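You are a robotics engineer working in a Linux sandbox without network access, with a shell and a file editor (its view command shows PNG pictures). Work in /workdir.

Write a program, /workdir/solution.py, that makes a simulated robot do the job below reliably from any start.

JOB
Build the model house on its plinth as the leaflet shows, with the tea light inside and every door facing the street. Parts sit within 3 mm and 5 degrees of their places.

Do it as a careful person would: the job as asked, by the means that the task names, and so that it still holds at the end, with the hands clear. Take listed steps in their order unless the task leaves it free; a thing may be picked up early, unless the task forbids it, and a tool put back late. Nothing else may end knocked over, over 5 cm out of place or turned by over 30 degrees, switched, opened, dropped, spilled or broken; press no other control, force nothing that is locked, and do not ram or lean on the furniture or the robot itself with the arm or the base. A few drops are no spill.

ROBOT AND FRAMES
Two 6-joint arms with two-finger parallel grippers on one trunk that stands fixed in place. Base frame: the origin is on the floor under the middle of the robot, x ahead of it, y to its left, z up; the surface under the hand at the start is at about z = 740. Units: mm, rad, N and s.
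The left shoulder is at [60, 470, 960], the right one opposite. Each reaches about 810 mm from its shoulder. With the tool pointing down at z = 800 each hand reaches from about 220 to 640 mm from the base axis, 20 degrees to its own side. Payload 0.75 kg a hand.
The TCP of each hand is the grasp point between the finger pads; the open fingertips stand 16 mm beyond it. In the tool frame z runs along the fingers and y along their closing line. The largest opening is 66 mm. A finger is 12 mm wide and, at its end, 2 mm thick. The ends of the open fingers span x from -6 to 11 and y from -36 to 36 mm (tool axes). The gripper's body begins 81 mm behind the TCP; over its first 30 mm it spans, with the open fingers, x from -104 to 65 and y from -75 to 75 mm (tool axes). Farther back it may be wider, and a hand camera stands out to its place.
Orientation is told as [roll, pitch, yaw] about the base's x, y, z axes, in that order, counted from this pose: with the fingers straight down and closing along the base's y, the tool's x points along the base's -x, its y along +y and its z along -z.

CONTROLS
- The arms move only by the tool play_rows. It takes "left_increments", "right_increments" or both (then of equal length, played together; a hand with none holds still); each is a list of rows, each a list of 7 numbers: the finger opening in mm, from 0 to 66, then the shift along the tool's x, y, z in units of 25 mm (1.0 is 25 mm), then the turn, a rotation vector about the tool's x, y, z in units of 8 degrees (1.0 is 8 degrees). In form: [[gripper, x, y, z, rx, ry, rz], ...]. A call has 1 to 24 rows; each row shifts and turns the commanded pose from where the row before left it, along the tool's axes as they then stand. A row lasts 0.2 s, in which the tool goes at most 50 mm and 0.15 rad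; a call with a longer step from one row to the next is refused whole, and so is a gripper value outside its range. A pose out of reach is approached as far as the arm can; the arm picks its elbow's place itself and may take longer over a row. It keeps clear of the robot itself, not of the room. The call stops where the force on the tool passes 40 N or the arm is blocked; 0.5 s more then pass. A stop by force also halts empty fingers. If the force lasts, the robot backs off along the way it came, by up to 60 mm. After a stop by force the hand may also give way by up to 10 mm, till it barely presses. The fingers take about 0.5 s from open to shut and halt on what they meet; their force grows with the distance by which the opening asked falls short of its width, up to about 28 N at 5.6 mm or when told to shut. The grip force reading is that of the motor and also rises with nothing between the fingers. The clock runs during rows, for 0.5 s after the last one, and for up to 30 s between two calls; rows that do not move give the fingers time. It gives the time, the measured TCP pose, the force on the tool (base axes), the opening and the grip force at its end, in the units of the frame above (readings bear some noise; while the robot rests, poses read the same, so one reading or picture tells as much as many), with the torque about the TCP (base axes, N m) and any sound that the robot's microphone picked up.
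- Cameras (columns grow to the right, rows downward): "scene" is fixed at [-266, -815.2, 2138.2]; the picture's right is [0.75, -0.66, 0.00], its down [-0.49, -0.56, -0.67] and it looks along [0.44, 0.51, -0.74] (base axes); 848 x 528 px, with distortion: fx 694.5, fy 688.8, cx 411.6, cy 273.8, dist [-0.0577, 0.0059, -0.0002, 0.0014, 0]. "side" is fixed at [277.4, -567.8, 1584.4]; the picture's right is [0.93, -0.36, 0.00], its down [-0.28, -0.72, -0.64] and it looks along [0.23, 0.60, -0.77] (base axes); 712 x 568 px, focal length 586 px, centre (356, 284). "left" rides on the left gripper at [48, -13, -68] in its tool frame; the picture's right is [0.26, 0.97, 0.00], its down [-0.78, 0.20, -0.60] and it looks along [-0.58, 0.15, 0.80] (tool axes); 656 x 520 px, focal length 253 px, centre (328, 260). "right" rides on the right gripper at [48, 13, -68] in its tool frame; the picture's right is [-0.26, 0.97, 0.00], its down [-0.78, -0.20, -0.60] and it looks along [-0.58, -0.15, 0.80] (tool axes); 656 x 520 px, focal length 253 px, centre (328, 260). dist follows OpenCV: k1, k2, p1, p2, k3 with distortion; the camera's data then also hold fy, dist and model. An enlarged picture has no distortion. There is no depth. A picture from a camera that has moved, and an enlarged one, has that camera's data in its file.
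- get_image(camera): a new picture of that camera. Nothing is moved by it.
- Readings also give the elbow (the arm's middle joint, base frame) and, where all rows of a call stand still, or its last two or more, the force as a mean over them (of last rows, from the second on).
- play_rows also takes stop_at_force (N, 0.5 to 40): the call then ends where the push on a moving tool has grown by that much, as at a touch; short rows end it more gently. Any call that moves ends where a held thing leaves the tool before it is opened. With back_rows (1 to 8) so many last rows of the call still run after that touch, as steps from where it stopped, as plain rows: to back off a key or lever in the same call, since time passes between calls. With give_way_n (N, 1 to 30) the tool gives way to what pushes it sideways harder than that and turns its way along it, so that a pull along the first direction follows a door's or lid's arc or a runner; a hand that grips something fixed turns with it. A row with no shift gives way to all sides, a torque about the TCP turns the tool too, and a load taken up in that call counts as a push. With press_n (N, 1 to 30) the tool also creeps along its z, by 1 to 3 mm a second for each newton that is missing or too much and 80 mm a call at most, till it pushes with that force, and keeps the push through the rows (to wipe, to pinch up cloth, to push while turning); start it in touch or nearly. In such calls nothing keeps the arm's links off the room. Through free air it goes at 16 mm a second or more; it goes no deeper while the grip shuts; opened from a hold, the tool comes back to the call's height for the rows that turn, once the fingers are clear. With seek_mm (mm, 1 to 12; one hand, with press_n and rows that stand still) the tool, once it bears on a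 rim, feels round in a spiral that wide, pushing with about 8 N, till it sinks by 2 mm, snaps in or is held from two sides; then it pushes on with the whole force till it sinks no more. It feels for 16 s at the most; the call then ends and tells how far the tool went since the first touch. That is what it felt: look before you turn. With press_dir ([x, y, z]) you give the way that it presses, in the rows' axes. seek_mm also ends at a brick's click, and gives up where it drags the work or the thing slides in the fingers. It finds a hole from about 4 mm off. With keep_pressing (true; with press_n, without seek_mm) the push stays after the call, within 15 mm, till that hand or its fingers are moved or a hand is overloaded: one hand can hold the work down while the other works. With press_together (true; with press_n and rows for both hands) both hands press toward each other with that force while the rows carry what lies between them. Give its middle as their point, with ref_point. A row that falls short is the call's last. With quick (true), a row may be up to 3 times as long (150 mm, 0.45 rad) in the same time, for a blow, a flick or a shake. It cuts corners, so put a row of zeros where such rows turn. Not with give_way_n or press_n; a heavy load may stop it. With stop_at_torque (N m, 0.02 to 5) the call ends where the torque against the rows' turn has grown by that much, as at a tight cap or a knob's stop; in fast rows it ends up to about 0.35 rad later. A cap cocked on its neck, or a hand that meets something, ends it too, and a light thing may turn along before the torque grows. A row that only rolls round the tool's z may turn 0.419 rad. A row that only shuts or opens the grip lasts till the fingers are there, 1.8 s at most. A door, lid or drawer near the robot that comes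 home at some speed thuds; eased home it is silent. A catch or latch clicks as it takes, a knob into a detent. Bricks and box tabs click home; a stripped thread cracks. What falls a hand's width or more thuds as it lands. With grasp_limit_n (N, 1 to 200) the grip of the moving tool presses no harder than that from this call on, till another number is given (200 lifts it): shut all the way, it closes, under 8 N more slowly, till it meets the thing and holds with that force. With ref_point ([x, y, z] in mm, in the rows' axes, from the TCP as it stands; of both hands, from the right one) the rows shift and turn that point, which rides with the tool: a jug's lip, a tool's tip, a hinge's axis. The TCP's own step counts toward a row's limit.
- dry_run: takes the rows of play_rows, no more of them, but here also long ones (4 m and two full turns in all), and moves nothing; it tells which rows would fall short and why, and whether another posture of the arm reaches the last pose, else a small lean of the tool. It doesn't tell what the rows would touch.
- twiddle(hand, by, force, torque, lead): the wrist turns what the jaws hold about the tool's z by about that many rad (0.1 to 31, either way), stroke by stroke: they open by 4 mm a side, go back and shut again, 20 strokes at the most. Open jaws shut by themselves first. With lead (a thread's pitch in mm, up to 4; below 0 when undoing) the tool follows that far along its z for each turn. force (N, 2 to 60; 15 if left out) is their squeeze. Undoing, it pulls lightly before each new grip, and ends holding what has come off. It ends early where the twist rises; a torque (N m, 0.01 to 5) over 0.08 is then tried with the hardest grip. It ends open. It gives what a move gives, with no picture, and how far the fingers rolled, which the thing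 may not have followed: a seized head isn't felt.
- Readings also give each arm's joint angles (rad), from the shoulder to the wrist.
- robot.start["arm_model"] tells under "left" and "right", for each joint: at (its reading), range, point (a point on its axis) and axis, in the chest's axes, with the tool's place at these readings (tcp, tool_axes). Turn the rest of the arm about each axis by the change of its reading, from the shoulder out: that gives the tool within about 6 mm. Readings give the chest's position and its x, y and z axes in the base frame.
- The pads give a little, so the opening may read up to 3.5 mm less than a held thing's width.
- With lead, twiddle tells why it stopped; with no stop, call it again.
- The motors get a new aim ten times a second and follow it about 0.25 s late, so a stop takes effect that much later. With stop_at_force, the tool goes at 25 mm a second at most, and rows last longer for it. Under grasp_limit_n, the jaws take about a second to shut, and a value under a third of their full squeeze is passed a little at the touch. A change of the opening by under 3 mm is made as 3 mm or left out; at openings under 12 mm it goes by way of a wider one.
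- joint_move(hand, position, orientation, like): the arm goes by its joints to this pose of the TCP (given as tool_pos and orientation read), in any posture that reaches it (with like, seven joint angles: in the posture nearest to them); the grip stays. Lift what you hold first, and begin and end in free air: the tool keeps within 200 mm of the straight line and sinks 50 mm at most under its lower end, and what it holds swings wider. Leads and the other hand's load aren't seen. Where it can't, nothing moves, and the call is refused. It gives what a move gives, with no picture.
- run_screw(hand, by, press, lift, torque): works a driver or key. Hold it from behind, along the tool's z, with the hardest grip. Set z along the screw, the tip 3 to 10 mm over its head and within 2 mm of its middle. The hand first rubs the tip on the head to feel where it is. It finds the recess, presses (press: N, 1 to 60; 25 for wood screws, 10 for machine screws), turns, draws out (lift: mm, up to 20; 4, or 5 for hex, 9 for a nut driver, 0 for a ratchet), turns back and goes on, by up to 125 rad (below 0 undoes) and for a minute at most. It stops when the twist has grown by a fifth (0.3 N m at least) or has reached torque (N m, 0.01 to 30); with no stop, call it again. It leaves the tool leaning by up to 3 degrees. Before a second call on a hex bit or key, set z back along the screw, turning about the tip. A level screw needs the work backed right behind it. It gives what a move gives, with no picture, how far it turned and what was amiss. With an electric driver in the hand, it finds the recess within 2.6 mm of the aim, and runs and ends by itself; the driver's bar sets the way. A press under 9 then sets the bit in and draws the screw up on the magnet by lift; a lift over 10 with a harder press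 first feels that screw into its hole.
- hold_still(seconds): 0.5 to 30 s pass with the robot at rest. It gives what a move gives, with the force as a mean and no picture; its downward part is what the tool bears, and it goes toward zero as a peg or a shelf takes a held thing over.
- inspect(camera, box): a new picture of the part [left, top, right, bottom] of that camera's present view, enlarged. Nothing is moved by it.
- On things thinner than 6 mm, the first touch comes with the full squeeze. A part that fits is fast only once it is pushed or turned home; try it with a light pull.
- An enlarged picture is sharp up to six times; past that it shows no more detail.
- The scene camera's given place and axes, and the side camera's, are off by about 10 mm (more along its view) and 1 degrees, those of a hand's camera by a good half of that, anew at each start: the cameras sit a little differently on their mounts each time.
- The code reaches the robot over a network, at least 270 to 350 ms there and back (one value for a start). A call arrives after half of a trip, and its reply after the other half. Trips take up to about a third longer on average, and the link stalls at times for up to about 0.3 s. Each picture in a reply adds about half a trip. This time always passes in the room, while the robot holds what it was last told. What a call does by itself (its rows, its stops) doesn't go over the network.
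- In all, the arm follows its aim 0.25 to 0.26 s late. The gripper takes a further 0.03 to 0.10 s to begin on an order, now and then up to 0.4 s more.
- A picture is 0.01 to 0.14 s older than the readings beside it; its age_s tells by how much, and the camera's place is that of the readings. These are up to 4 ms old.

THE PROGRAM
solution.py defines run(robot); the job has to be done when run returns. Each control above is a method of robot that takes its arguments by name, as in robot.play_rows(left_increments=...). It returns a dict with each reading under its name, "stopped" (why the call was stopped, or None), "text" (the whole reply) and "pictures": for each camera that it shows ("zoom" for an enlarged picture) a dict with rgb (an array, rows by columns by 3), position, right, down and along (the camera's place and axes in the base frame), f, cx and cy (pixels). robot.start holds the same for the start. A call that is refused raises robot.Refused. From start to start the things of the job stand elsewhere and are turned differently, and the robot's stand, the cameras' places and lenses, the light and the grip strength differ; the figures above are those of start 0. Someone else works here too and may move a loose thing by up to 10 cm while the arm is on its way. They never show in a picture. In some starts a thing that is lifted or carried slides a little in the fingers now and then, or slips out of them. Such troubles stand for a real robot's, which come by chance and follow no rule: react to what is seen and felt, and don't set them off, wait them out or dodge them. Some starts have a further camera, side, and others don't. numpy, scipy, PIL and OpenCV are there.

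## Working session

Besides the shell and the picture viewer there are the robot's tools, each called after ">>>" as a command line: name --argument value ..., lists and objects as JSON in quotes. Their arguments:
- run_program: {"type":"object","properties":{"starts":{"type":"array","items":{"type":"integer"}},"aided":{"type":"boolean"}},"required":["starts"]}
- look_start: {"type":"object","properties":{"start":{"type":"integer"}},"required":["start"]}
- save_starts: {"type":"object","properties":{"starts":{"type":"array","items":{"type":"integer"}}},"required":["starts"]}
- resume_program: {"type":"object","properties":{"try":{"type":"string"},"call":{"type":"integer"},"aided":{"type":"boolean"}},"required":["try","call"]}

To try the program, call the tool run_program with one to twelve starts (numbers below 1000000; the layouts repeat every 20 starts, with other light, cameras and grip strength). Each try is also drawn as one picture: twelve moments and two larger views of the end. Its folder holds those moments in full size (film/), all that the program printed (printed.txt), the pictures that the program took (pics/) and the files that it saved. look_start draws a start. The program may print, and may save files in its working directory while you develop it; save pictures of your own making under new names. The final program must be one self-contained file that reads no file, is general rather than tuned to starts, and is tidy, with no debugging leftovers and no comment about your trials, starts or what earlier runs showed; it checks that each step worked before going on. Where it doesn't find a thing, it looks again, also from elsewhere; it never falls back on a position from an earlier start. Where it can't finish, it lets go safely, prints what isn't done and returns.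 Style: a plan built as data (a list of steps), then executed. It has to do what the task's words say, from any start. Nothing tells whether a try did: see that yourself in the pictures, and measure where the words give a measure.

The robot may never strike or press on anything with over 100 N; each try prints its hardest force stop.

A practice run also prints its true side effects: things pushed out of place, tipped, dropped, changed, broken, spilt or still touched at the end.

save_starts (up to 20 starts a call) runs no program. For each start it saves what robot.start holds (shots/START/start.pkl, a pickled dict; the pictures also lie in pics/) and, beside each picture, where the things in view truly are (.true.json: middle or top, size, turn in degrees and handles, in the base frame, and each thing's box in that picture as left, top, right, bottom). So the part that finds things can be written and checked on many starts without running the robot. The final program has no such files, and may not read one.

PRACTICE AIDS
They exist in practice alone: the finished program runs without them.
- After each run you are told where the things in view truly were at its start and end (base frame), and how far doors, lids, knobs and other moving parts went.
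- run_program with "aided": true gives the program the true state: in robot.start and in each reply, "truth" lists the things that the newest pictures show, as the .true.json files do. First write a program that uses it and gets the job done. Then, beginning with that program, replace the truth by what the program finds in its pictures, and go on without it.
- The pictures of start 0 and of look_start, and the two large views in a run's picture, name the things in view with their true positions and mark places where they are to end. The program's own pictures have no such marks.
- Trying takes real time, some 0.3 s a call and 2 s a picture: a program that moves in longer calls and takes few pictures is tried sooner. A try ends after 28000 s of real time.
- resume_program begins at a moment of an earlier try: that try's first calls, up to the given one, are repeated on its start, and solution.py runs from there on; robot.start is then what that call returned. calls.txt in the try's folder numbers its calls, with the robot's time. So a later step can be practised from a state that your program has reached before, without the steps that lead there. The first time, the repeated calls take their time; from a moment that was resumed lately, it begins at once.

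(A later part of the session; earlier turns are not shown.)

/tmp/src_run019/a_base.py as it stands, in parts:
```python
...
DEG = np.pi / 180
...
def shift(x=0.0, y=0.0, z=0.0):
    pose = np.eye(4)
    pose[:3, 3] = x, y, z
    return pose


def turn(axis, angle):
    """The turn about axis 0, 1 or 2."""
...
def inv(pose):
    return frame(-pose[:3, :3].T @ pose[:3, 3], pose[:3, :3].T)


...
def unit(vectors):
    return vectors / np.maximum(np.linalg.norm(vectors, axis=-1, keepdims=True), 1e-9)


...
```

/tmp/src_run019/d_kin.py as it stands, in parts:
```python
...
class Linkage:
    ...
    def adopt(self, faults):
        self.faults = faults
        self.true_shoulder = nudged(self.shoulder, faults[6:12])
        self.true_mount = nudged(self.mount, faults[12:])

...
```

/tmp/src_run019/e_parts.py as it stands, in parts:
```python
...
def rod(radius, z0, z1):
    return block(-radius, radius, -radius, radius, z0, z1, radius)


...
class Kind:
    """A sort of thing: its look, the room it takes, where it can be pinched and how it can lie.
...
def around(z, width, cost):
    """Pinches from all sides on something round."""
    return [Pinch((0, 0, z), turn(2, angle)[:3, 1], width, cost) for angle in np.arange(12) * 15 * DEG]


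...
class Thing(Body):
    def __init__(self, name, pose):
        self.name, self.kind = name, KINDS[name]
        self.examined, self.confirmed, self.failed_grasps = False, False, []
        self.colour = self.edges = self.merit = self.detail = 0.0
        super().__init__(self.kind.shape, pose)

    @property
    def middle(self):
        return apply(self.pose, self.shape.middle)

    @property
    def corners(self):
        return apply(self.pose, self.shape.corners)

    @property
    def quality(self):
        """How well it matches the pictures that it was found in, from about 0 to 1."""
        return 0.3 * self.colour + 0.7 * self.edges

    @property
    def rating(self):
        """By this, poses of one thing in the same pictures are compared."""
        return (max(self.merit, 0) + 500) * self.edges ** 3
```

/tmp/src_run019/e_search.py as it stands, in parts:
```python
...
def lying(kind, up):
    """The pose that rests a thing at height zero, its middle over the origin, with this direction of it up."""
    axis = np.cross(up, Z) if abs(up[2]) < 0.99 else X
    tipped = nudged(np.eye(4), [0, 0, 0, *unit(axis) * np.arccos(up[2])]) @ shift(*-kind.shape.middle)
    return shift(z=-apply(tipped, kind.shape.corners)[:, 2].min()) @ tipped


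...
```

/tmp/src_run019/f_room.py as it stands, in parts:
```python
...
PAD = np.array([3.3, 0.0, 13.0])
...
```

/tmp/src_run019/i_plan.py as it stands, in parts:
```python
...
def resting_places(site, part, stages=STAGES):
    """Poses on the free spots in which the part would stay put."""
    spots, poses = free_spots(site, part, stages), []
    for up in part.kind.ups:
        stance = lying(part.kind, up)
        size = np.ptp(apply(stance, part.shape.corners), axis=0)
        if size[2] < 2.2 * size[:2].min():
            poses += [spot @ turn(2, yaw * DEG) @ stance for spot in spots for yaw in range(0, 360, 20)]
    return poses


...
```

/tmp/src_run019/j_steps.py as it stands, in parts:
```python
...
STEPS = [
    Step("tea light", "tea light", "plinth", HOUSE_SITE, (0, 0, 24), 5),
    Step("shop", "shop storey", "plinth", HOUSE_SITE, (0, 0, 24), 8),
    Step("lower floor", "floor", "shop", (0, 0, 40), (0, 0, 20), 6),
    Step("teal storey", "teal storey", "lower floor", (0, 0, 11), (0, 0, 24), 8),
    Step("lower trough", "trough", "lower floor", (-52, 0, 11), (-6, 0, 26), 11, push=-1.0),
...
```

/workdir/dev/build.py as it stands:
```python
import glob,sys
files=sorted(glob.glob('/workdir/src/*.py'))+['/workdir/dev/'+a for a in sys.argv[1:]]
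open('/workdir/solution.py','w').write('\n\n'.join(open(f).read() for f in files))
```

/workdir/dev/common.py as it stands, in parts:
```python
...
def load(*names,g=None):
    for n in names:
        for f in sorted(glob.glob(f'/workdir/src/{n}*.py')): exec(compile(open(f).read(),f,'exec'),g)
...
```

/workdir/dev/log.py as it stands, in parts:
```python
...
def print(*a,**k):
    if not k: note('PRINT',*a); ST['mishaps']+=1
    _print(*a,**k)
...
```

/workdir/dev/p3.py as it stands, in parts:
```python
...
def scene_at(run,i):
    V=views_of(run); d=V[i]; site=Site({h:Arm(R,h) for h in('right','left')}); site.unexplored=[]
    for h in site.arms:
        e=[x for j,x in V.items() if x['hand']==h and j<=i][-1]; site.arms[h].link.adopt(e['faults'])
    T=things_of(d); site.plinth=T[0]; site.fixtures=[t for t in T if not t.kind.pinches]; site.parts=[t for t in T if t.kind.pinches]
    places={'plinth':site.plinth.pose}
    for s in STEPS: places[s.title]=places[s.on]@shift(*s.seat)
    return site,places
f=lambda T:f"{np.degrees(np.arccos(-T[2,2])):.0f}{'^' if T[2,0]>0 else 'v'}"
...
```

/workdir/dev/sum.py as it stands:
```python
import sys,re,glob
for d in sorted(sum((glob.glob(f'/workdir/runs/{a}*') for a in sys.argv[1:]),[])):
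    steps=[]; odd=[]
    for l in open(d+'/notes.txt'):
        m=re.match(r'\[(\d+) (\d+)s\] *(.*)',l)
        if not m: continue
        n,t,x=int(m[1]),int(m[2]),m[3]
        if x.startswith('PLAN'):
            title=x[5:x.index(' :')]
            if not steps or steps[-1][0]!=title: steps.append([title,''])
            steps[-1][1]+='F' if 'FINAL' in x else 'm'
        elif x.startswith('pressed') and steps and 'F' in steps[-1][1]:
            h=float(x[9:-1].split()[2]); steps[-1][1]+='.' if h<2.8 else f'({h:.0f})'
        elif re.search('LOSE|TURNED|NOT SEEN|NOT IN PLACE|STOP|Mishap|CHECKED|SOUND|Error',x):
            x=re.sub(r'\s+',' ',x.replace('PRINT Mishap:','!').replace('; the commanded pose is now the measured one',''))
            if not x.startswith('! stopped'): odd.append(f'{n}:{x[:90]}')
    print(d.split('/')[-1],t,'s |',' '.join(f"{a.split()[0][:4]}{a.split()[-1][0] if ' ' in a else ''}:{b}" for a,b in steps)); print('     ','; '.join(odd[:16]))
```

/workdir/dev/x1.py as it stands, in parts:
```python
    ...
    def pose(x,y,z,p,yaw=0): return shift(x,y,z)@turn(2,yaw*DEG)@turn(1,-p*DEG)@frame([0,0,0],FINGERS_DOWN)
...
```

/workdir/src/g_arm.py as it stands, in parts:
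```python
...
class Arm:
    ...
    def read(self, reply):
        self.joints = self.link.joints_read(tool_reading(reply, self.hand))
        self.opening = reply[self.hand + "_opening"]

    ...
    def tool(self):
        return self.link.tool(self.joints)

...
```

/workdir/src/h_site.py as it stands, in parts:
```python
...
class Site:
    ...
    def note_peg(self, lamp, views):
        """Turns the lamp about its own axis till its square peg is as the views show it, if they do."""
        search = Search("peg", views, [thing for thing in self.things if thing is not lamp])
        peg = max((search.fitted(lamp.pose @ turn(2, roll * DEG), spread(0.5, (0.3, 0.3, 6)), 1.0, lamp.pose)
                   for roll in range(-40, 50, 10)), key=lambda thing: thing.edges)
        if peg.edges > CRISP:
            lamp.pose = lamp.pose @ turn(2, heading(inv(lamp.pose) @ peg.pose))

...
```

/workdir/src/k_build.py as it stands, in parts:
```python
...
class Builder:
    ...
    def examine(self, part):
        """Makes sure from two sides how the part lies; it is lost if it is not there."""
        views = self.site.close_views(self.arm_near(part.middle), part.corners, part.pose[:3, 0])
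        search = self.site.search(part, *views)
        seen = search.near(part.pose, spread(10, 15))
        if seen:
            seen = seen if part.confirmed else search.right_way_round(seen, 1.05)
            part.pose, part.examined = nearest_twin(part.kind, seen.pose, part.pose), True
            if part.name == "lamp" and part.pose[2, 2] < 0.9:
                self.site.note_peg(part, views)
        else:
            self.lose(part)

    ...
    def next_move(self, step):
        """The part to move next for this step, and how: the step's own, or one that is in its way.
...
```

View /tmp/m.png

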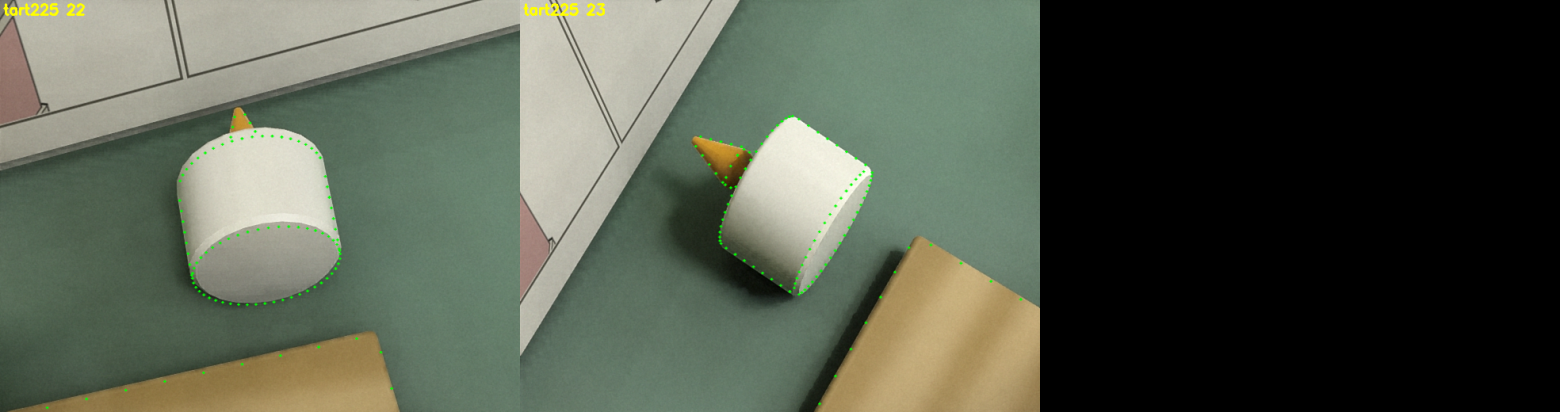

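```bash
cd /workdir && cat > dev/q6.py <<'E'
from p3 import *
for d in sorted(glob.glob('runs/0*/log.pkl')):
    run=d.split('/')[1]
    try: site,places=scene_at(run,20)
    except Exception as e: continue
    W=shift(548,-22,766)@inv(site.plinth.pose); l,r=((W@site.arms[h].link.true_shoulder)[:3,3] for h in('left','right'))
    print(run,l,r,np.hypot(*(l[:2]-[696,106])).round(),[a.link.faults[1:3].round(3) for a in site.arms.values()])
E
python3 dev/q6.py; grep -n "looks_round" src/*.py
```

```text
025_start104 [ 70.07 471.19 958.8 ] [  56.1  -471.52  960.24] 725.0 [array([ 0.  , -0.01]), array([ 0., -0.])]
025_start110 [ 56.91 471.27 961.87] [  56.27 -467.88  961.83] 736.0 [array([-0.01,  0.  ]), array([-0.,  0.])]
025_start200 [ 58.58 473.86 960.48] [  51.63 -470.65  961.51] 736.0 [array([-0.01, -0.  ]), array([-0.01, -0.01])]
025_start202 [ 64.94 474.24 961.92] [  51.46 -468.94  961.41] 731.0 [array([-0., -0.]), array([-0., -0.])]
025_start214 [ 63.13 470.56 960.4 ] [  55.84 -471.86  962.81] 730.0 [array([0.  , 0.01]), array([-0.01,  0.  ])]
025_start225 [ 52.8  472.4  960.69] [  64.94 -474.57  963.74] 740.0 [array([0., 0.]), array([-0.01, -0.01])]
025_start227 [ 64.22 470.97 960.96] [  63.95 -471.18  961.52] 730.0 [array([0., 0.]), array([-0., -0.])]
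src/e_parts.py:32:    def __init__(self, shape, solids, pinches=(), turns=1, ups=(Z,), looks_round=False):
src/e_parts.py:34:        self.pinches, self.turns, self.ups, self.looks_round = pinches, turns, ups, looks_round
src/e_parts.py:173:    return Kind(shape, [rod(14.8, 0, 19.4), rod(4.4, 19.4, 36)], around(13.5, 29.5, 0), 24, (Z, X), looks_round=True)
src/e_parts.py:193:    return Kind(shape, solids, around(36, 11, 0) + around(62, 6.6, 6), 4, (Z, X), looks_round=True)
src/e_search.py:23:    if kind.looks_round:
src/i_plan.py:160:    spins = [turn(2, yaw * DEG) for yaw in range(0, 360, 30 if part.kind.looks_round else 180)]
```

```bash
cd /workdir && python3 - <<'E'
def sub(p,a,b):
    s=open(p).read(); assert s.count(a)==1,(p,a); open(p,'w').write(s.replace(a,b))
sub('src/e_parts.py','''    return Kind(shape, [rod(14.8, 0, 19.4), rod(4.4, 19.4, 36)], around(13.5, 29.5, 0), 24, (Z, X), looks_round=True)
''','''    pinches = around(13.5, 29.5, 0) + around(7, 29.5, 4)
    return Kind(shape, [rod(14.8, 0, 19.4), rod(4.4, 19.4, 36)], pinches, 24, (Z, X), looks_round=True)
''')
sub('src/e_parts.py','''    @property
    def quality(self):''','''    @property
    def can_roll(self):
        return self.kind.looks_round and abs(self.pose[2, 2]) < 0.9

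    @property
    def quality(self):''')
sub('src/i_plan.py','''    for up in part.kind.ups:
        stance = lying(part.kind, up)
''','''    for up in (Z, unit(part.pose[2, :3] * [1, 1, 0])) if part.can_roll else part.kind.ups:
        stance = lying(part.kind, up)
''')
sub('src/k_build.py','''            if part.name == "lamp" and part.pose[2, 2] < 0.9:
                self.site.note_peg(part, views)
''','''            if part.can_roll:
                part.pose = part.pose @ turn(2, np.arctan2(part.pose[2, 1], part.pose[2, 0]))
                if part.name == "lamp":
                    self.site.note_peg(part, views)
''')
E
cat > dev/q7.py <<'E'
from p3 import *
load('k_',g=globals())
things,faults=pickle.load(open('dev/scene225.pkl','rb'))
for extra in -15,-5,0,4,8,12:
    b=Builder(R); site=b.site; site.unexplored=[]
    for h,a in site.arms.items(): a.link.adopt(faults[h]+np.r_[np.zeros(6),-extra*.87,extra*.5,np.zeros(10)])
    T=[Thing(*t) for t in things]; site.plinth=T[0]; site.fixtures=[t for t in T if not t.kind.pinches]; site.parts=[t for t in T if t.kind.pinches]
    b.built['plinth'],b.places['plinth']=site.plinth,site.plinth.pose
    for s in STEPS: b.places[s.title]=b.places[s.on]@shift(*s.seat)
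    part=[p for p in site.parts if p.name=='tea light'][0]; part.pose=part.pose@turn(2,np.arctan2(part.pose[2,1],part.pose[2,0]))
    print(740+extra,end=': '); t0=time.time()
    for i in range(7):
        try: p,tr=b.next_move(STEPS[0])
        except Mishap as m: print(m,end=''); break
        print(f"{p.name[:4]} {tr.arm.hand[0]} z{(tr.grasp.tool@[*PAD,1])[2]:.0f} {f(p.pose@tr.grasp.tool)} sk{tr.skew/DEG:.0f} c{tr.cost:.0f}",end=' | ',flush=True); p.pose=tr.pose
        if tr.final: break
    print(f'{time.time()-t0:.0f}s')
E
python3 dev/q7.py
```

```text
725: shop l z39 20^ sk0 c16 | tea  l z14 50v sk-16 c62 | tea  r z14 40v sk0 c17 | 31s
735: shop l z39 20^ sk0 c16 | tea  l z14 48v sk-24 c72 | tea  r z14 40v sk0 c16 | 19s
740: shop l z39 20^ sk0 c16 | tea  l z14 48v sk-24 c74 | tea  r z14 40^ sk0 c15 | 16s
744: shop l z39 20^ sk0 c16 | tea  l z7 48v sk-24 c82 | tea  r z14 40v sk0 c17 | 14s
748: no way is found to move the tea light2s
752: no way is found to move the tea light2s
```

```bash
cd /workdir && python3 dev/build.py log.py && wc -l solution.py && ls
```

```text
2206 solution.py
dev
pics
runs
shots
show_truth.py
solution.py
src
start0
```

>>> run_program --starts '[225,70025,70031,900053,105]' --aided true

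```text
start 225: the program ran to its end; ended at 3001 s after 1123 calls; force stops 0; side effects: none; picture: runs/026_start225/film.png
truly, at the start (base frame, mm): tea light middle [696.0, 106.0, 755.0], turned -93.0 degrees; shop storey middle [567.0, 115.0, 771.0], turned 156.0 degrees; teal storey middle [603.0, 218.0, 771.0], turned -90.0 degrees; pink storey middle [631.0, 336.0, 771.0], turned -135.0 degrees; flower trough middle [520.0, 309.0, 763.0], turned -118.0 degrees; flower trough middle [463.0, 285.0, 763.0], turned -112.0 degrees; balcony floor middle [634.0, -164.0, 760.0], turned 180.0 degrees; balcony floor middle [601.0, -262.0, 760.0], turned -90.0 degrees; roof terrace middle [513.0, -350.0, 758.0], turned -90.0 degrees; stair hut middle [442.0, -179.0, 767.0], turned -115.0 degrees; water tank middle [555.0, -174.0, 769.0], turned -72.0 degrees; street lamp middle [623.0, -347.0, 811.0], turned -90.0 degrees; storey board middle [558.0, 218.0, 744.0], turned -90.0 degrees; street plinth middle [548.0, -22.0, 757.0], turned -90.0 degrees
truly, at the end (base frame, mm): tea light middle [570.0, -21.0, 784.0], turned -122.0 degrees; shop storey middle [570.0, -22.0, 789.0], turned -90.0 degrees; teal storey middle [569.0, -21.0, 840.0], turned -90.0 degrees; pink storey middle [569.0, -21.0, 891.0], turned -90.0 degrees; flower trough middle [518.0, -22.0, 883.0], turned 90.0 degrees; flower trough middle [517.0, -20.0, 832.0], turned 90.0 degrees; balcony floor middle [557.0, -21.0, 868.0], turned -90.0 degrees; balcony floor middle [557.0, -21.0, 817.0], turned -90.0 degrees; roof terrace middle [569.0, -22.0, 917.0], turned -90.0 degrees; stair hut middle [589.0, -22.0, 940.0], turned -90.0 degrees; water tank middle [549.0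, -21.0, 940.0], turned -91.0 degrees; street lamp middle [498.0, -70.0, 813.0], turned -90.0 degrees; balcony board middle [558.0, -262.0, 752.0], turned -90.0 degrees; storey board middle [558.0, 218.0, 744.0], turned -90.0 degrees; orange t-shirt middle [559.0, 506.0, 772.0], its own corners (two of the hem, then the upper outer ends) [[563.0, 427.0, 741.0], [555.0, 499.0, 741.0], [657.0, 555.0, 741.0], [482.0, 451.0, 741.0]], the middle of its top edge [581.0, 590.0, 745.0], 20% lying open; checked napkin middle [573.0, -484.0, 764.0], its own corners [[550.0, -581.0, 757.0], [614.0, -478.0, 740.0], [524.0, -388.0, 740.0], [471.0, -526.0, 741.0]], 24% lying open
Mishap: the left arm finds no clear way.
Mishap: the pink storey is not found.
The house is built.

start 70025: the program ran to its end; ended at 2204 s after 880 calls; force stops 0; side effects: none; picture: runs/026_start70025/film.png
truly, at the start (base frame, mm): tea light middle [696.0, 106.0, 755.0], turned -93.0 degrees; shop storey middle [567.0, 115.0, 771.0], turned 156.0 degrees; teal storey middle [603.0, 218.0, 771.0], turned -90.0 degrees; pink storey middle [631.0, 336.0, 771.0], turned -135.0 degrees; flower trough middle [520.0, 309.0, 763.0], turned -118.0 degrees; flower trough middle [463.0, 285.0, 763.0], turned -112.0 degrees; balcony floor middle [634.0, -164.0, 760.0], turned 180.0 degrees; balcony floor middle [601.0, -262.0, 760.0], turned -90.0 degrees; roof terrace middle [513.0, -350.0, 758.0], turned -90.0 degrees; stair hut middle [442.0, -179.0, 767.0], turned -115.0 degrees; water tank middle [555.0, -174.0, 769.0], turned -72.0 degrees; street lamp middle [623.0, -347.0, 811.0], turned -90.0 degrees; street plinth middle [548.0, -22.0, 757.0], turned -90.0 degrees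; balcony board middle [558.0, -262.0, 752.0], turned -90.0 degrees; storey board middle [558.0, 218.0, 744.0], turned -90.0 degrees
truly, at the end (base frame, mm): tea light middle [571.0, -23.0, 784.0], turned -167.0 degrees; shop storey middle [570.0, -22.0, 789.0], turned -90.0 degrees; teal storey middle [570.0, -21.0, 840.0], turned -90.0 degrees; pink storey middle [570.0, -21.0, 891.0], turned -90.0 degrees; flower trough middle [518.0, -21.0, 883.0], turned 90.0 degrees; flower trough middle [518.0, -21.0, 832.0], turned 90.0 degrees; balcony floor middle [558.0, -21.0, 868.0], turned -90.0 degrees; balcony floor middle [558.0, -21.0, 817.0], turned -90.0 degrees; roof terrace middle [569.0, -22.0, 917.0], turned -90.0 degrees; stair hut middle [589.0, -22.0, 940.0], turned -90.0 degrees; water tank middle [549.0, -22.0, 940.0], turned -90.0 degrees; street lamp middle [498.0, -70.0, 813.0], turned 1.0 degrees; balcony board middle [558.0, -262.0, 752.0], turned -90.0 degrees; storey board middle [558.0, 218.0, 744.0], turned -90.0 degrees; orange t-shirt middle [559.0, 506.0, 772.0], its own corners (two of the hem, then the upper outer ends) [[563.0, 427.0, 741.0], [555.0, 499.0, 741.0], [657.0, 555.0, 741.0], [482.0, 451.0, 741.0]], the middle of its top edge [581.0, 590.0, 745.0], 20% lying open; checked napkin middle [573.0, -484.0, 764.0], its own corners [[550.0, -581.0, 758.0], [614.0, -477.0, 740.0], [524.0, -388.0, 740.0], [471.0, -526.0, 741.0]], 24% lying open
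Mishap: the tea light sits badly in the hand.
Mishap: the resting place is not free.
The house is built.

start 70031: the program ran to its end; ended at 1734 s after 675 calls; force stops 0; side effects: none; picture: runs/026_start70031/film.png
truly, at the start (base frame, mm): tea light middle [440.0, 293.0, 762.0], turned 151.0 degrees; shop storey middle [471.0, 195.0, 771.0], turned 100.0 degrees; teal storey middle [642.0, 206.0, 771.0], turned -84.0 degrees; pink storey middle [671.0, 293.0, 770.0], turned 0.0 degrees; flower trough middle [599.0, 356.0, 762.0], turned -140.0 degrees; flower trough middle [519.0, 310.0, 763.0], turned 169.0 degrees; balcony floor middle [609.0, -166.0, 759.0], turned 67.0 degrees; balcony floor middle [595.0, -250.0, 759.0], turned -92.0 degrees; roof terrace middle [504.0, -335.0, 757.0], turned -92.0 degrees; stair hut middle [438.0, -143.0, 767.0], turned 49.0 degrees; water tank middle [466.0, -215.0, 769.0], turned 59.0 degrees; street lamp middle [614.0, -336.0, 810.0], turned -92.0 degrees; street plinth middle [548.0, -22.0, 757.0], turned -90.0 degrees; balcony board middle [552.0, -248.0, 752.0], turned -92.0 degrees; storey board middle [558.0, 218.0, 744.0], turned -90.0 degrees; checked napkin middle [572.0, -486.0, 765.0], its own corners [[547.0, -581.0, 759.0], [614.0, -477.0, 740.0], [524.0, -388.0, 740.0], [469.0, -525.0, 742.0]], 24% lying open
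truly, at the end (base frame, mm): tea light middle [571.0, -22.0, 784.0], turned -58.0 degrees; shop storey middle [570.0, -22.0, 789.0], turned -90.0 degrees; teal storey middle [569.0, -21.0, 840.0], turned -90.0 degrees; pink storey middle [569.0, -21.0, 891.0], turned -90.0 degrees; flower trough middle [518.0, -22.0, 883.0], turned -90.0 degrees; flower trough middle [519.0, -22.0, 832.0], turned 90.0 degrees; balcony floor middle [557.0, -21.0, 868.0], turned -90.0 degrees; balcony floor middle [558.0, -21.0, 817.0], turned -90.0 degrees; roof terrace middle [569.0, -22.0, 917.0], turned 90.0 degrees; stair hut middle [589.0, -22.0, 940.0], turned -90.0 degrees; water tank middle [549.0, -22.0, 940.0], turned 91.0 degrees; street lamp middle [498.0, -70.0, 813.0], turned -90.0 degrees; balcony board middle [552.0, -248.0, 752.0], turned -92.0 degrees; checked napkin middle [572.0, -486.0, 765.0], its own corners [[546.0, -581.0, 759.0], [614.0, -477.0, 740.0], [524.0, -388.0, 740.0], [469.0, -525.0, 742.0]], 24% lying open; storey board middle [558.0, 218.0, 744.0], turned -90.0 degrees; orange t-shirt middle [559.0, 506.0, 772.0], its own corners (two of the hem, then the upper outer ends) [[563.0, 427.0, 741.0], [555.0, 499.0, 741.0], [657.0, 555.0, 741.0], [482.0, 451.0, 741.0]], the middle of its top edge [581.0, 590.0, 745.0], 20% lying open
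The house is built.

start 900053: the program ran to its end; ended at 1588 s after 639 calls; force stops 0; side effects: none; picture: runs/026_start900053/film.png
truly, at the start (base frame, mm): tea light middle [459.0, 103.0, 766.0], turned 23.0 degrees; shop storey middle [586.0, 136.0, 771.0], turned -92.0 degrees; teal storey middle [589.0, 224.0, 771.0], turned -92.0 degrees; pink storey middle [622.0, 303.0, 771.0], turned -101.0 degrees; flower trough middle [535.0, 323.0, 763.0], turned -179.0 degrees; flower trough middle [458.0, 345.0, 763.0], turned -12.0 degrees; balcony floor middle [610.0, -136.0, 759.0], turned 85.0 degrees; balcony floor middle [582.0, -247.0, 759.0], turned 176.0 degrees; roof terrace middle [521.0, -344.0, 757.0], turned -93.0 degrees; stair hut middle [515.0, -140.0, 769.0], turned 72.0 degrees; water tank middle [504.0, -244.0, 769.0], turned -177.0 degrees; street lamp middle [631.0, -347.0, 810.0], turned -93.0 degrees; street plinth middle [548.0, -22.0, 757.0], turned -90.0 degrees; storey board middle [544.0, 226.0, 744.0], turned -92.0 degrees; balcony board middle [571.0, -258.0, 752.0], turned -93.0 degrees
truly, at the end (base frame, mm): tea light middle [570.0, -22.0, 784.0], turned 12.0 degrees; shop storey middle [570.0, -22.0, 789.0], turned -90.0 degrees; teal storey middle [570.0, -22.0, 840.0], turned -90.0 degrees; pink storey middle [570.0, -22.0, 891.0], turned -89.0 degrees; flower trough middle [519.0, -23.0, 883.0], turned 91.0 degrees; flower trough middle [519.0, -23.0, 832.0], turned -89.0 degrees; balcony floor middle [558.0, -22.0, 868.0], turned -89.0 degrees; balcony floor middle [558.0, -22.0, 817.0], turned -90.0 degrees; roof terrace middle [570.0, -22.0, 917.0], turned -89.0 degrees; stair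 hut middle [590.0, -21.0, 940.0], turned -90.0 degrees; water tank middle [549.0, -22.0, 940.0], turned 90.0 degrees; street lamp middle [498.0, -70.0, 813.0], turned 0.0 degrees; balcony board middle [572.0, -258.0, 752.0], turned -93.0 degrees; storey board middle [544.0, 226.0, 744.0], turned -92.0 degrees; orange t-shirt middle [559.0, 506.0, 772.0], its own corners (two of the hem, then the upper outer ends) [[563.0, 427.0, 741.0], [555.0, 499.0, 741.0], [657.0, 555.0, 741.0], [482.0, 451.0, 741.0]], the middle of its top edge [581.0, 590.0, 745.0], 20% lying open; checked napkin middle [572.0, -486.0, 765.0], its own corners [[547.0, -581.0, 759.0], [614.0, -476.0, 740.0], [522.0, -389.0, 740.0], [469.0, -525.0, 742.0]], 24% lying open
The house is built.

start 105: the program ran to its end; ended at 4 s after 2 calls; force stops 1, the hardest at 48 N; side effects: none; picture: runs/026_start105/film.png
truly, at the start (base frame, mm): tea light middle [696.0, 105.0, 755.0], turned -93.0 degrees; shop storey middle [567.0, 115.0, 771.0], turned 156.0 degrees; teal storey middle [603.0, 218.0, 771.0], turned -90.0 degrees; pink storey middle [631.0, 336.0, 771.0], turned -135.0 degrees; flower trough middle [520.0, 309.0, 763.0], turned -118.0 degrees; flower trough middle [463.0, 285.0, 763.0], turned -112.0 degrees; balcony floor middle [634.0, -164.0, 760.0], turned 180.0 degrees; balcony floor middle [601.0, -262.0, 760.0], turned -90.0 degrees; roof terrace middle [513.0, -350.0, 758.0], turned -90.0 degrees; stair hut middle [442.0, -179.0, 767.0], turned -115.0 degrees; water tank middle [555.0, -174.0, 769.0], turned -72.0 degrees; street lamp middle [623.0, -347.0, 811.0], turned -90.0 degrees; storey board middle [558.0, 218.0, 744.0], turned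 -90.0 degrees; street plinth middle [548.0, -22.0, 757.0], turned -90.0 degrees; orange t-shirt middle [559.0, 506.0, 772.0], its own corners (two of the hem, then the upper outer ends) [[563.0, 427.0, 741.0], [555.0, 499.0, 741.0], [657.0, 555.0, 741.0], [482.0, 451.0, 741.0]], the middle of its top edge [581.0, 590.0, 745.0], 20% lying open
truly, at the end (base frame, mm): tea light middle [696.0, 105.0, 755.0], turned -93.0 degrees; shop storey middle [567.0, 115.0, 771.0], turned 156.0 degrees; teal storey middle [603.0, 218.0, 771.0], turned -90.0 degrees; pink storey middle [631.0, 336.0, 771.0], turned -135.0 degrees; flower trough middle [520.0, 309.0, 763.0], turned -118.0 degrees; flower trough middle [463.0, 285.0, 763.0], turned -112.0 degrees; balcony floor middle [634.0, -164.0, 760.0], turned 180.0 degrees; balcony floor middle [601.0, -262.0, 760.0], turned -90.0 degrees; roof terrace middle [513.0, -350.0, 758.0], turned -90.0 degrees; stair hut middle [442.0, -179.0, 767.0], turned -115.0 degrees; water tank middle [555.0, -174.0, 769.0], turned -72.0 degrees; street lamp middle [623.0, -347.0, 811.0], turned -90.0 degrees; storey board middle [558.0, 218.0, 744.0], turned -90.0 degrees; orange t-shirt middle [559.0, 506.0, 772.0], its own corners (two of the hem, then the upper outer ends) [[563.0, 427.0, 741.0], [555.0, 499.0, 741.0], [657.0, 555.0, 741.0], [482.0, 451.0, 741.0]], the middle of its top edge [581.0, 590.0, 745.0], 20% lying open
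Mishap: stopped in row 6 (right hand): the force on the tool passed its limit at 48 N (the readings are from after the stop); the commanded pose is now the measured one.
Not done: tea light, shop, lower floor, teal storey, lower trough, upper floor, pink storey, upper trough, roof, stair hut, water tank, street lamp.
```

```bash
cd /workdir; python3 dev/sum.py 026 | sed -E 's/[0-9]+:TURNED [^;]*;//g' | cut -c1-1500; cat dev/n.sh
```

```text
026_start105 4 s | 
      1:STOP stopped in row 6 (right hand): the force on the tool passed its limit at 48 N (the re
026_start225 3001 s | teal:mmmFF. shop:mFF(9). lowef:F. teals:mF. lowet:mF. uppef:mFmm.F. pinks:mF. uppet:mF. roof:mF. staih:mF. watet:F(9). strel:F.
      148:view50 tea light NOT SEEN; 148:LOSE tea light [571. -21.4 785. ] y-149 t0 view50; 154:CHECKED house, open: ['tea light'] view52; 220:view78 tea light NOT SEEN; 220:LOSE tea light [ 566. -249.7 764.9] y53 t80 view78; 308:view110 shop storey NOT SEEN; 314:view112 shop storey NOT SEEN; 314:LOSE shop storey [347.8 101.8 762.5] y100 t0 view112; 325:! the left arm finds no clear way.; 574:view182 floor NOT SEEN; 584:view187 floor NOT SEEN; 816:view249 roof NOT SEEN; 816:LOSE roof [570. -21.2 917.7] y180 t0 view249; 822:CHECKED house, open: ['pink storey'] view251; 842:view259 pink storey NOT SEEN; 842:LOSE pink storey [570.2 -22. 891. ] y0 t0 view259
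026_start70025 2204 s | teal:mmmF(5). shop:mF. lowef:F. teals:mF. lowet:mF. uppef:mmmF. pinks:mF. uppet:mF. roof:mF. staih:mF.F.F. watet:F. strel:F(14).
      86:! the tea light sits badly in the hand.; 379:! the resting place is not free.; 408:view116 floor NOT SEEN; 408:LOSE floor [ 360.8 -135.3 750.4] y116 t1 view116; 699:NOT IN PLACE stair hut [-2.9 0.3 -0.2] [ 0.3 0.9 -0.5]; 705:CHECKED house, open: ['stair hut'] view199; 740:NOT IN PLACE stair hut [-0.8 2.6 0.2] [0.1 0.8 0.7]; 746:CHECKED house, open: ['lower trough'] view209; 752:NOT IN PLACE stair hut [-0.8 2.6 0.2] [0.1 0.8 0.7]; 879:CHECKED house, open: [] view242
026_start70031 1734 s | teal:F. shop:mF. lowef:F. teals:F(8)(8)(10). lowet:F. uppef:mF. pinks:mF. uppet:mF. roof:mF. staih:mF. watet:F. strel:F.
      674:CHECKED house, open: [] view177
026_start900053 1588 s | teal:F. shop:mF. lowef:mF. teals:mF. lowet:F. uppef:mF. pinks:mF. uppet:mF. roof:F. staih:mF. watet:F. strel:F.
       638:CHECKED house, open: [] view180
#!/bin/bash
awk -v a=$2 -v b=$3 '{match($0,/^\[[0-9]+/); k=substr($0,2,RLENGTH-1)+0} k>=a && k<=b' /workdir/runs/$1/notes.txt | grep -v "${X:-   slide}" | cut -c1-${4:-170}
```

View /workdir/runs/026_start105/film.png

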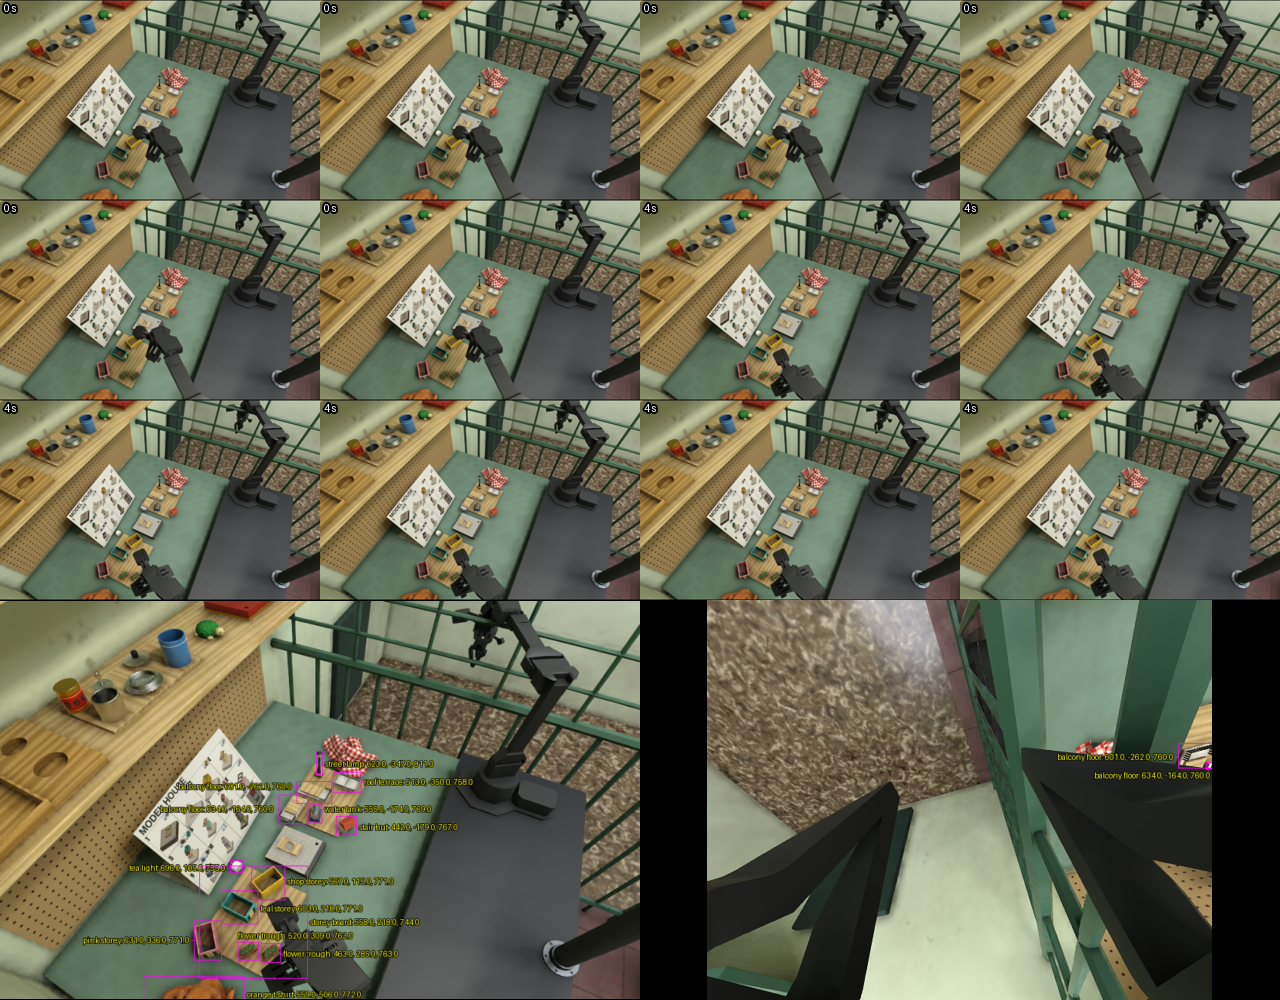

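```bash
cd /workdir && bash dev/n.sh 026_start225 135 335 190 | head -150
```

```text
[135 399s]  view48 tea light 0.87/0.68 moved [ 1.2  0.  -0.2] [-0.1 -1.6  0. ]
[135 399s]  view48 hand tea light 0.87/0.68 slid [-0.3 -0.2  0.7] [ 0.4 -1.5 -0.4]
[135 399s]   support [0. 0. 0.] [0. 0. 0.] reckoned [0.6 0.  0.1] [-0.  -0.1  0. ]
[140 408s]   pressed [-0.1  0.1  0.6]
[142 411s]   fingers 53.5 -> 53.8
[148 433s]  view50 tea light NOT SEEN
[148 433s]  LOSE tea light [571.  -21.4 785. ] y-149 t0 view50
[154 459s]  CHECKED house, open: ['tea light'] view52
[161 475s]   found floor [ 635.  -164.   758.7] y-91 t1 0.57/0.59
[161 475s]   MISSING ['floor', 'tea light']
[168 496s]   MISSING ['floor', 'tea light']
[168 496s]   MISSING ['floor', 'tea light']
[175 518s]   MISSING ['floor', 'tea light']
[183 544s]   found tea light [ 566.  -249.7  764.9] y53 t80 0.84/0.46
[183 544s]   MISSING ['floor']
[191 570s]   MISSING ['floor']
[199 595s]   MISSING ['floor']
[207 620s]   MISSING ['floor']
[215 646s]   MISSING ['floor']
[215 646s]   MISSING ['floor']
[215 646s]   found floor [ 602.  -262.3  759.4] y-0 t0 0.47/0.61
[220 666s]  view78 tea light NOT SEEN
[220 666s]  LOSE tea light [ 566.  -249.7  764.9] y53 t80 view78
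[228 693s]   MISSING ['tea light']
[228 693s]   MISSING ['tea light']
[236 720s]   MISSING ['tea light']
[244 745s]   MISSING ['tea light']
[252 770s]   MISSING ['tea light']
[260 795s]   MISSING ['tea light']
[268 820s]   MISSING ['tea light']
[276 847s]   found tea light [569.7 -21.3 784.7] y41 t1 0.46/0.82
[281 863s]  view101 tea light 0.88/0.82 moved [-0.8 -0.   1.2] [0.4 0.2 0. ]
[281 863s]  IN PLACE tea light [-1.   0.5  1.6] [-0.1 -0.7 -0. ]
[281 863s] PLAN shop : shop storey [327.1 308.8 762.9] y60 t0 left w50 at [ 0.  0. 30.] 0^ 0v skew 0 cost 24 [348. 103. 740.]
[285 871s]  view104 shop storey 0.85/0.80 moved [-2.6  1.3  0.5] [-0.5 -0.  -0. ]
[287 875s]  view105 last shop storey 0.76/0.83 moved [-0.2  0.1 -0.8] [ 0. -0.  0.]
[291 882s]   fingers 0 -> 48.9
[293 884s]  view106 hand shop storey 0.84/0.83 slid [ 0.5 -0.5  0.2] [-0.  -0.  -0.1]
[296 889s]  view107 hand shop storey 0.91/0.84 slid [ 0.  0. -0.] [ 0.   0.1 -0. ]
[300 895s]   pressed [-0.2 -0.4 -0.3]
[302 898s]   fingers 66.0 -> 65.8
[303 901s] PLAN shop : shop storey [347.8 101.8 762.5] y100 t0 right w50 at [-24.   0.  30.] 50^ 50^ skew 0 cost 16 FINAL
[308 910s]  view110 shop storey NOT SEEN
[314 939s]  view112 shop storey NOT SEEN
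[314 939s]  LOSE shop storey [347.8 101.8 762.5] y100 t0 view112
[322 966s]   found shop storey [305.5 171.  762.4] y102 t0 0.81/0.83
[325 982s] PRINT Mishap: the left arm finds no clear way.
[330 1006s]  view118 shop storey 0.83/0.85 moved [ 0.4 -0.6 -0. ] [-0.1 -0.1  0. ]
[330 1006s] PLAN shop : shop storey [305.8 170.4 762.3] y102 t0 right w50 at [-24.   0.  30.] 50^ 50^ skew 0 cost 16 FINAL
[335 1018s]  view121 shop storey 0.45/0.84 moved [-1.   0.7 -0.4] [0.3 0.4 0.1]
```

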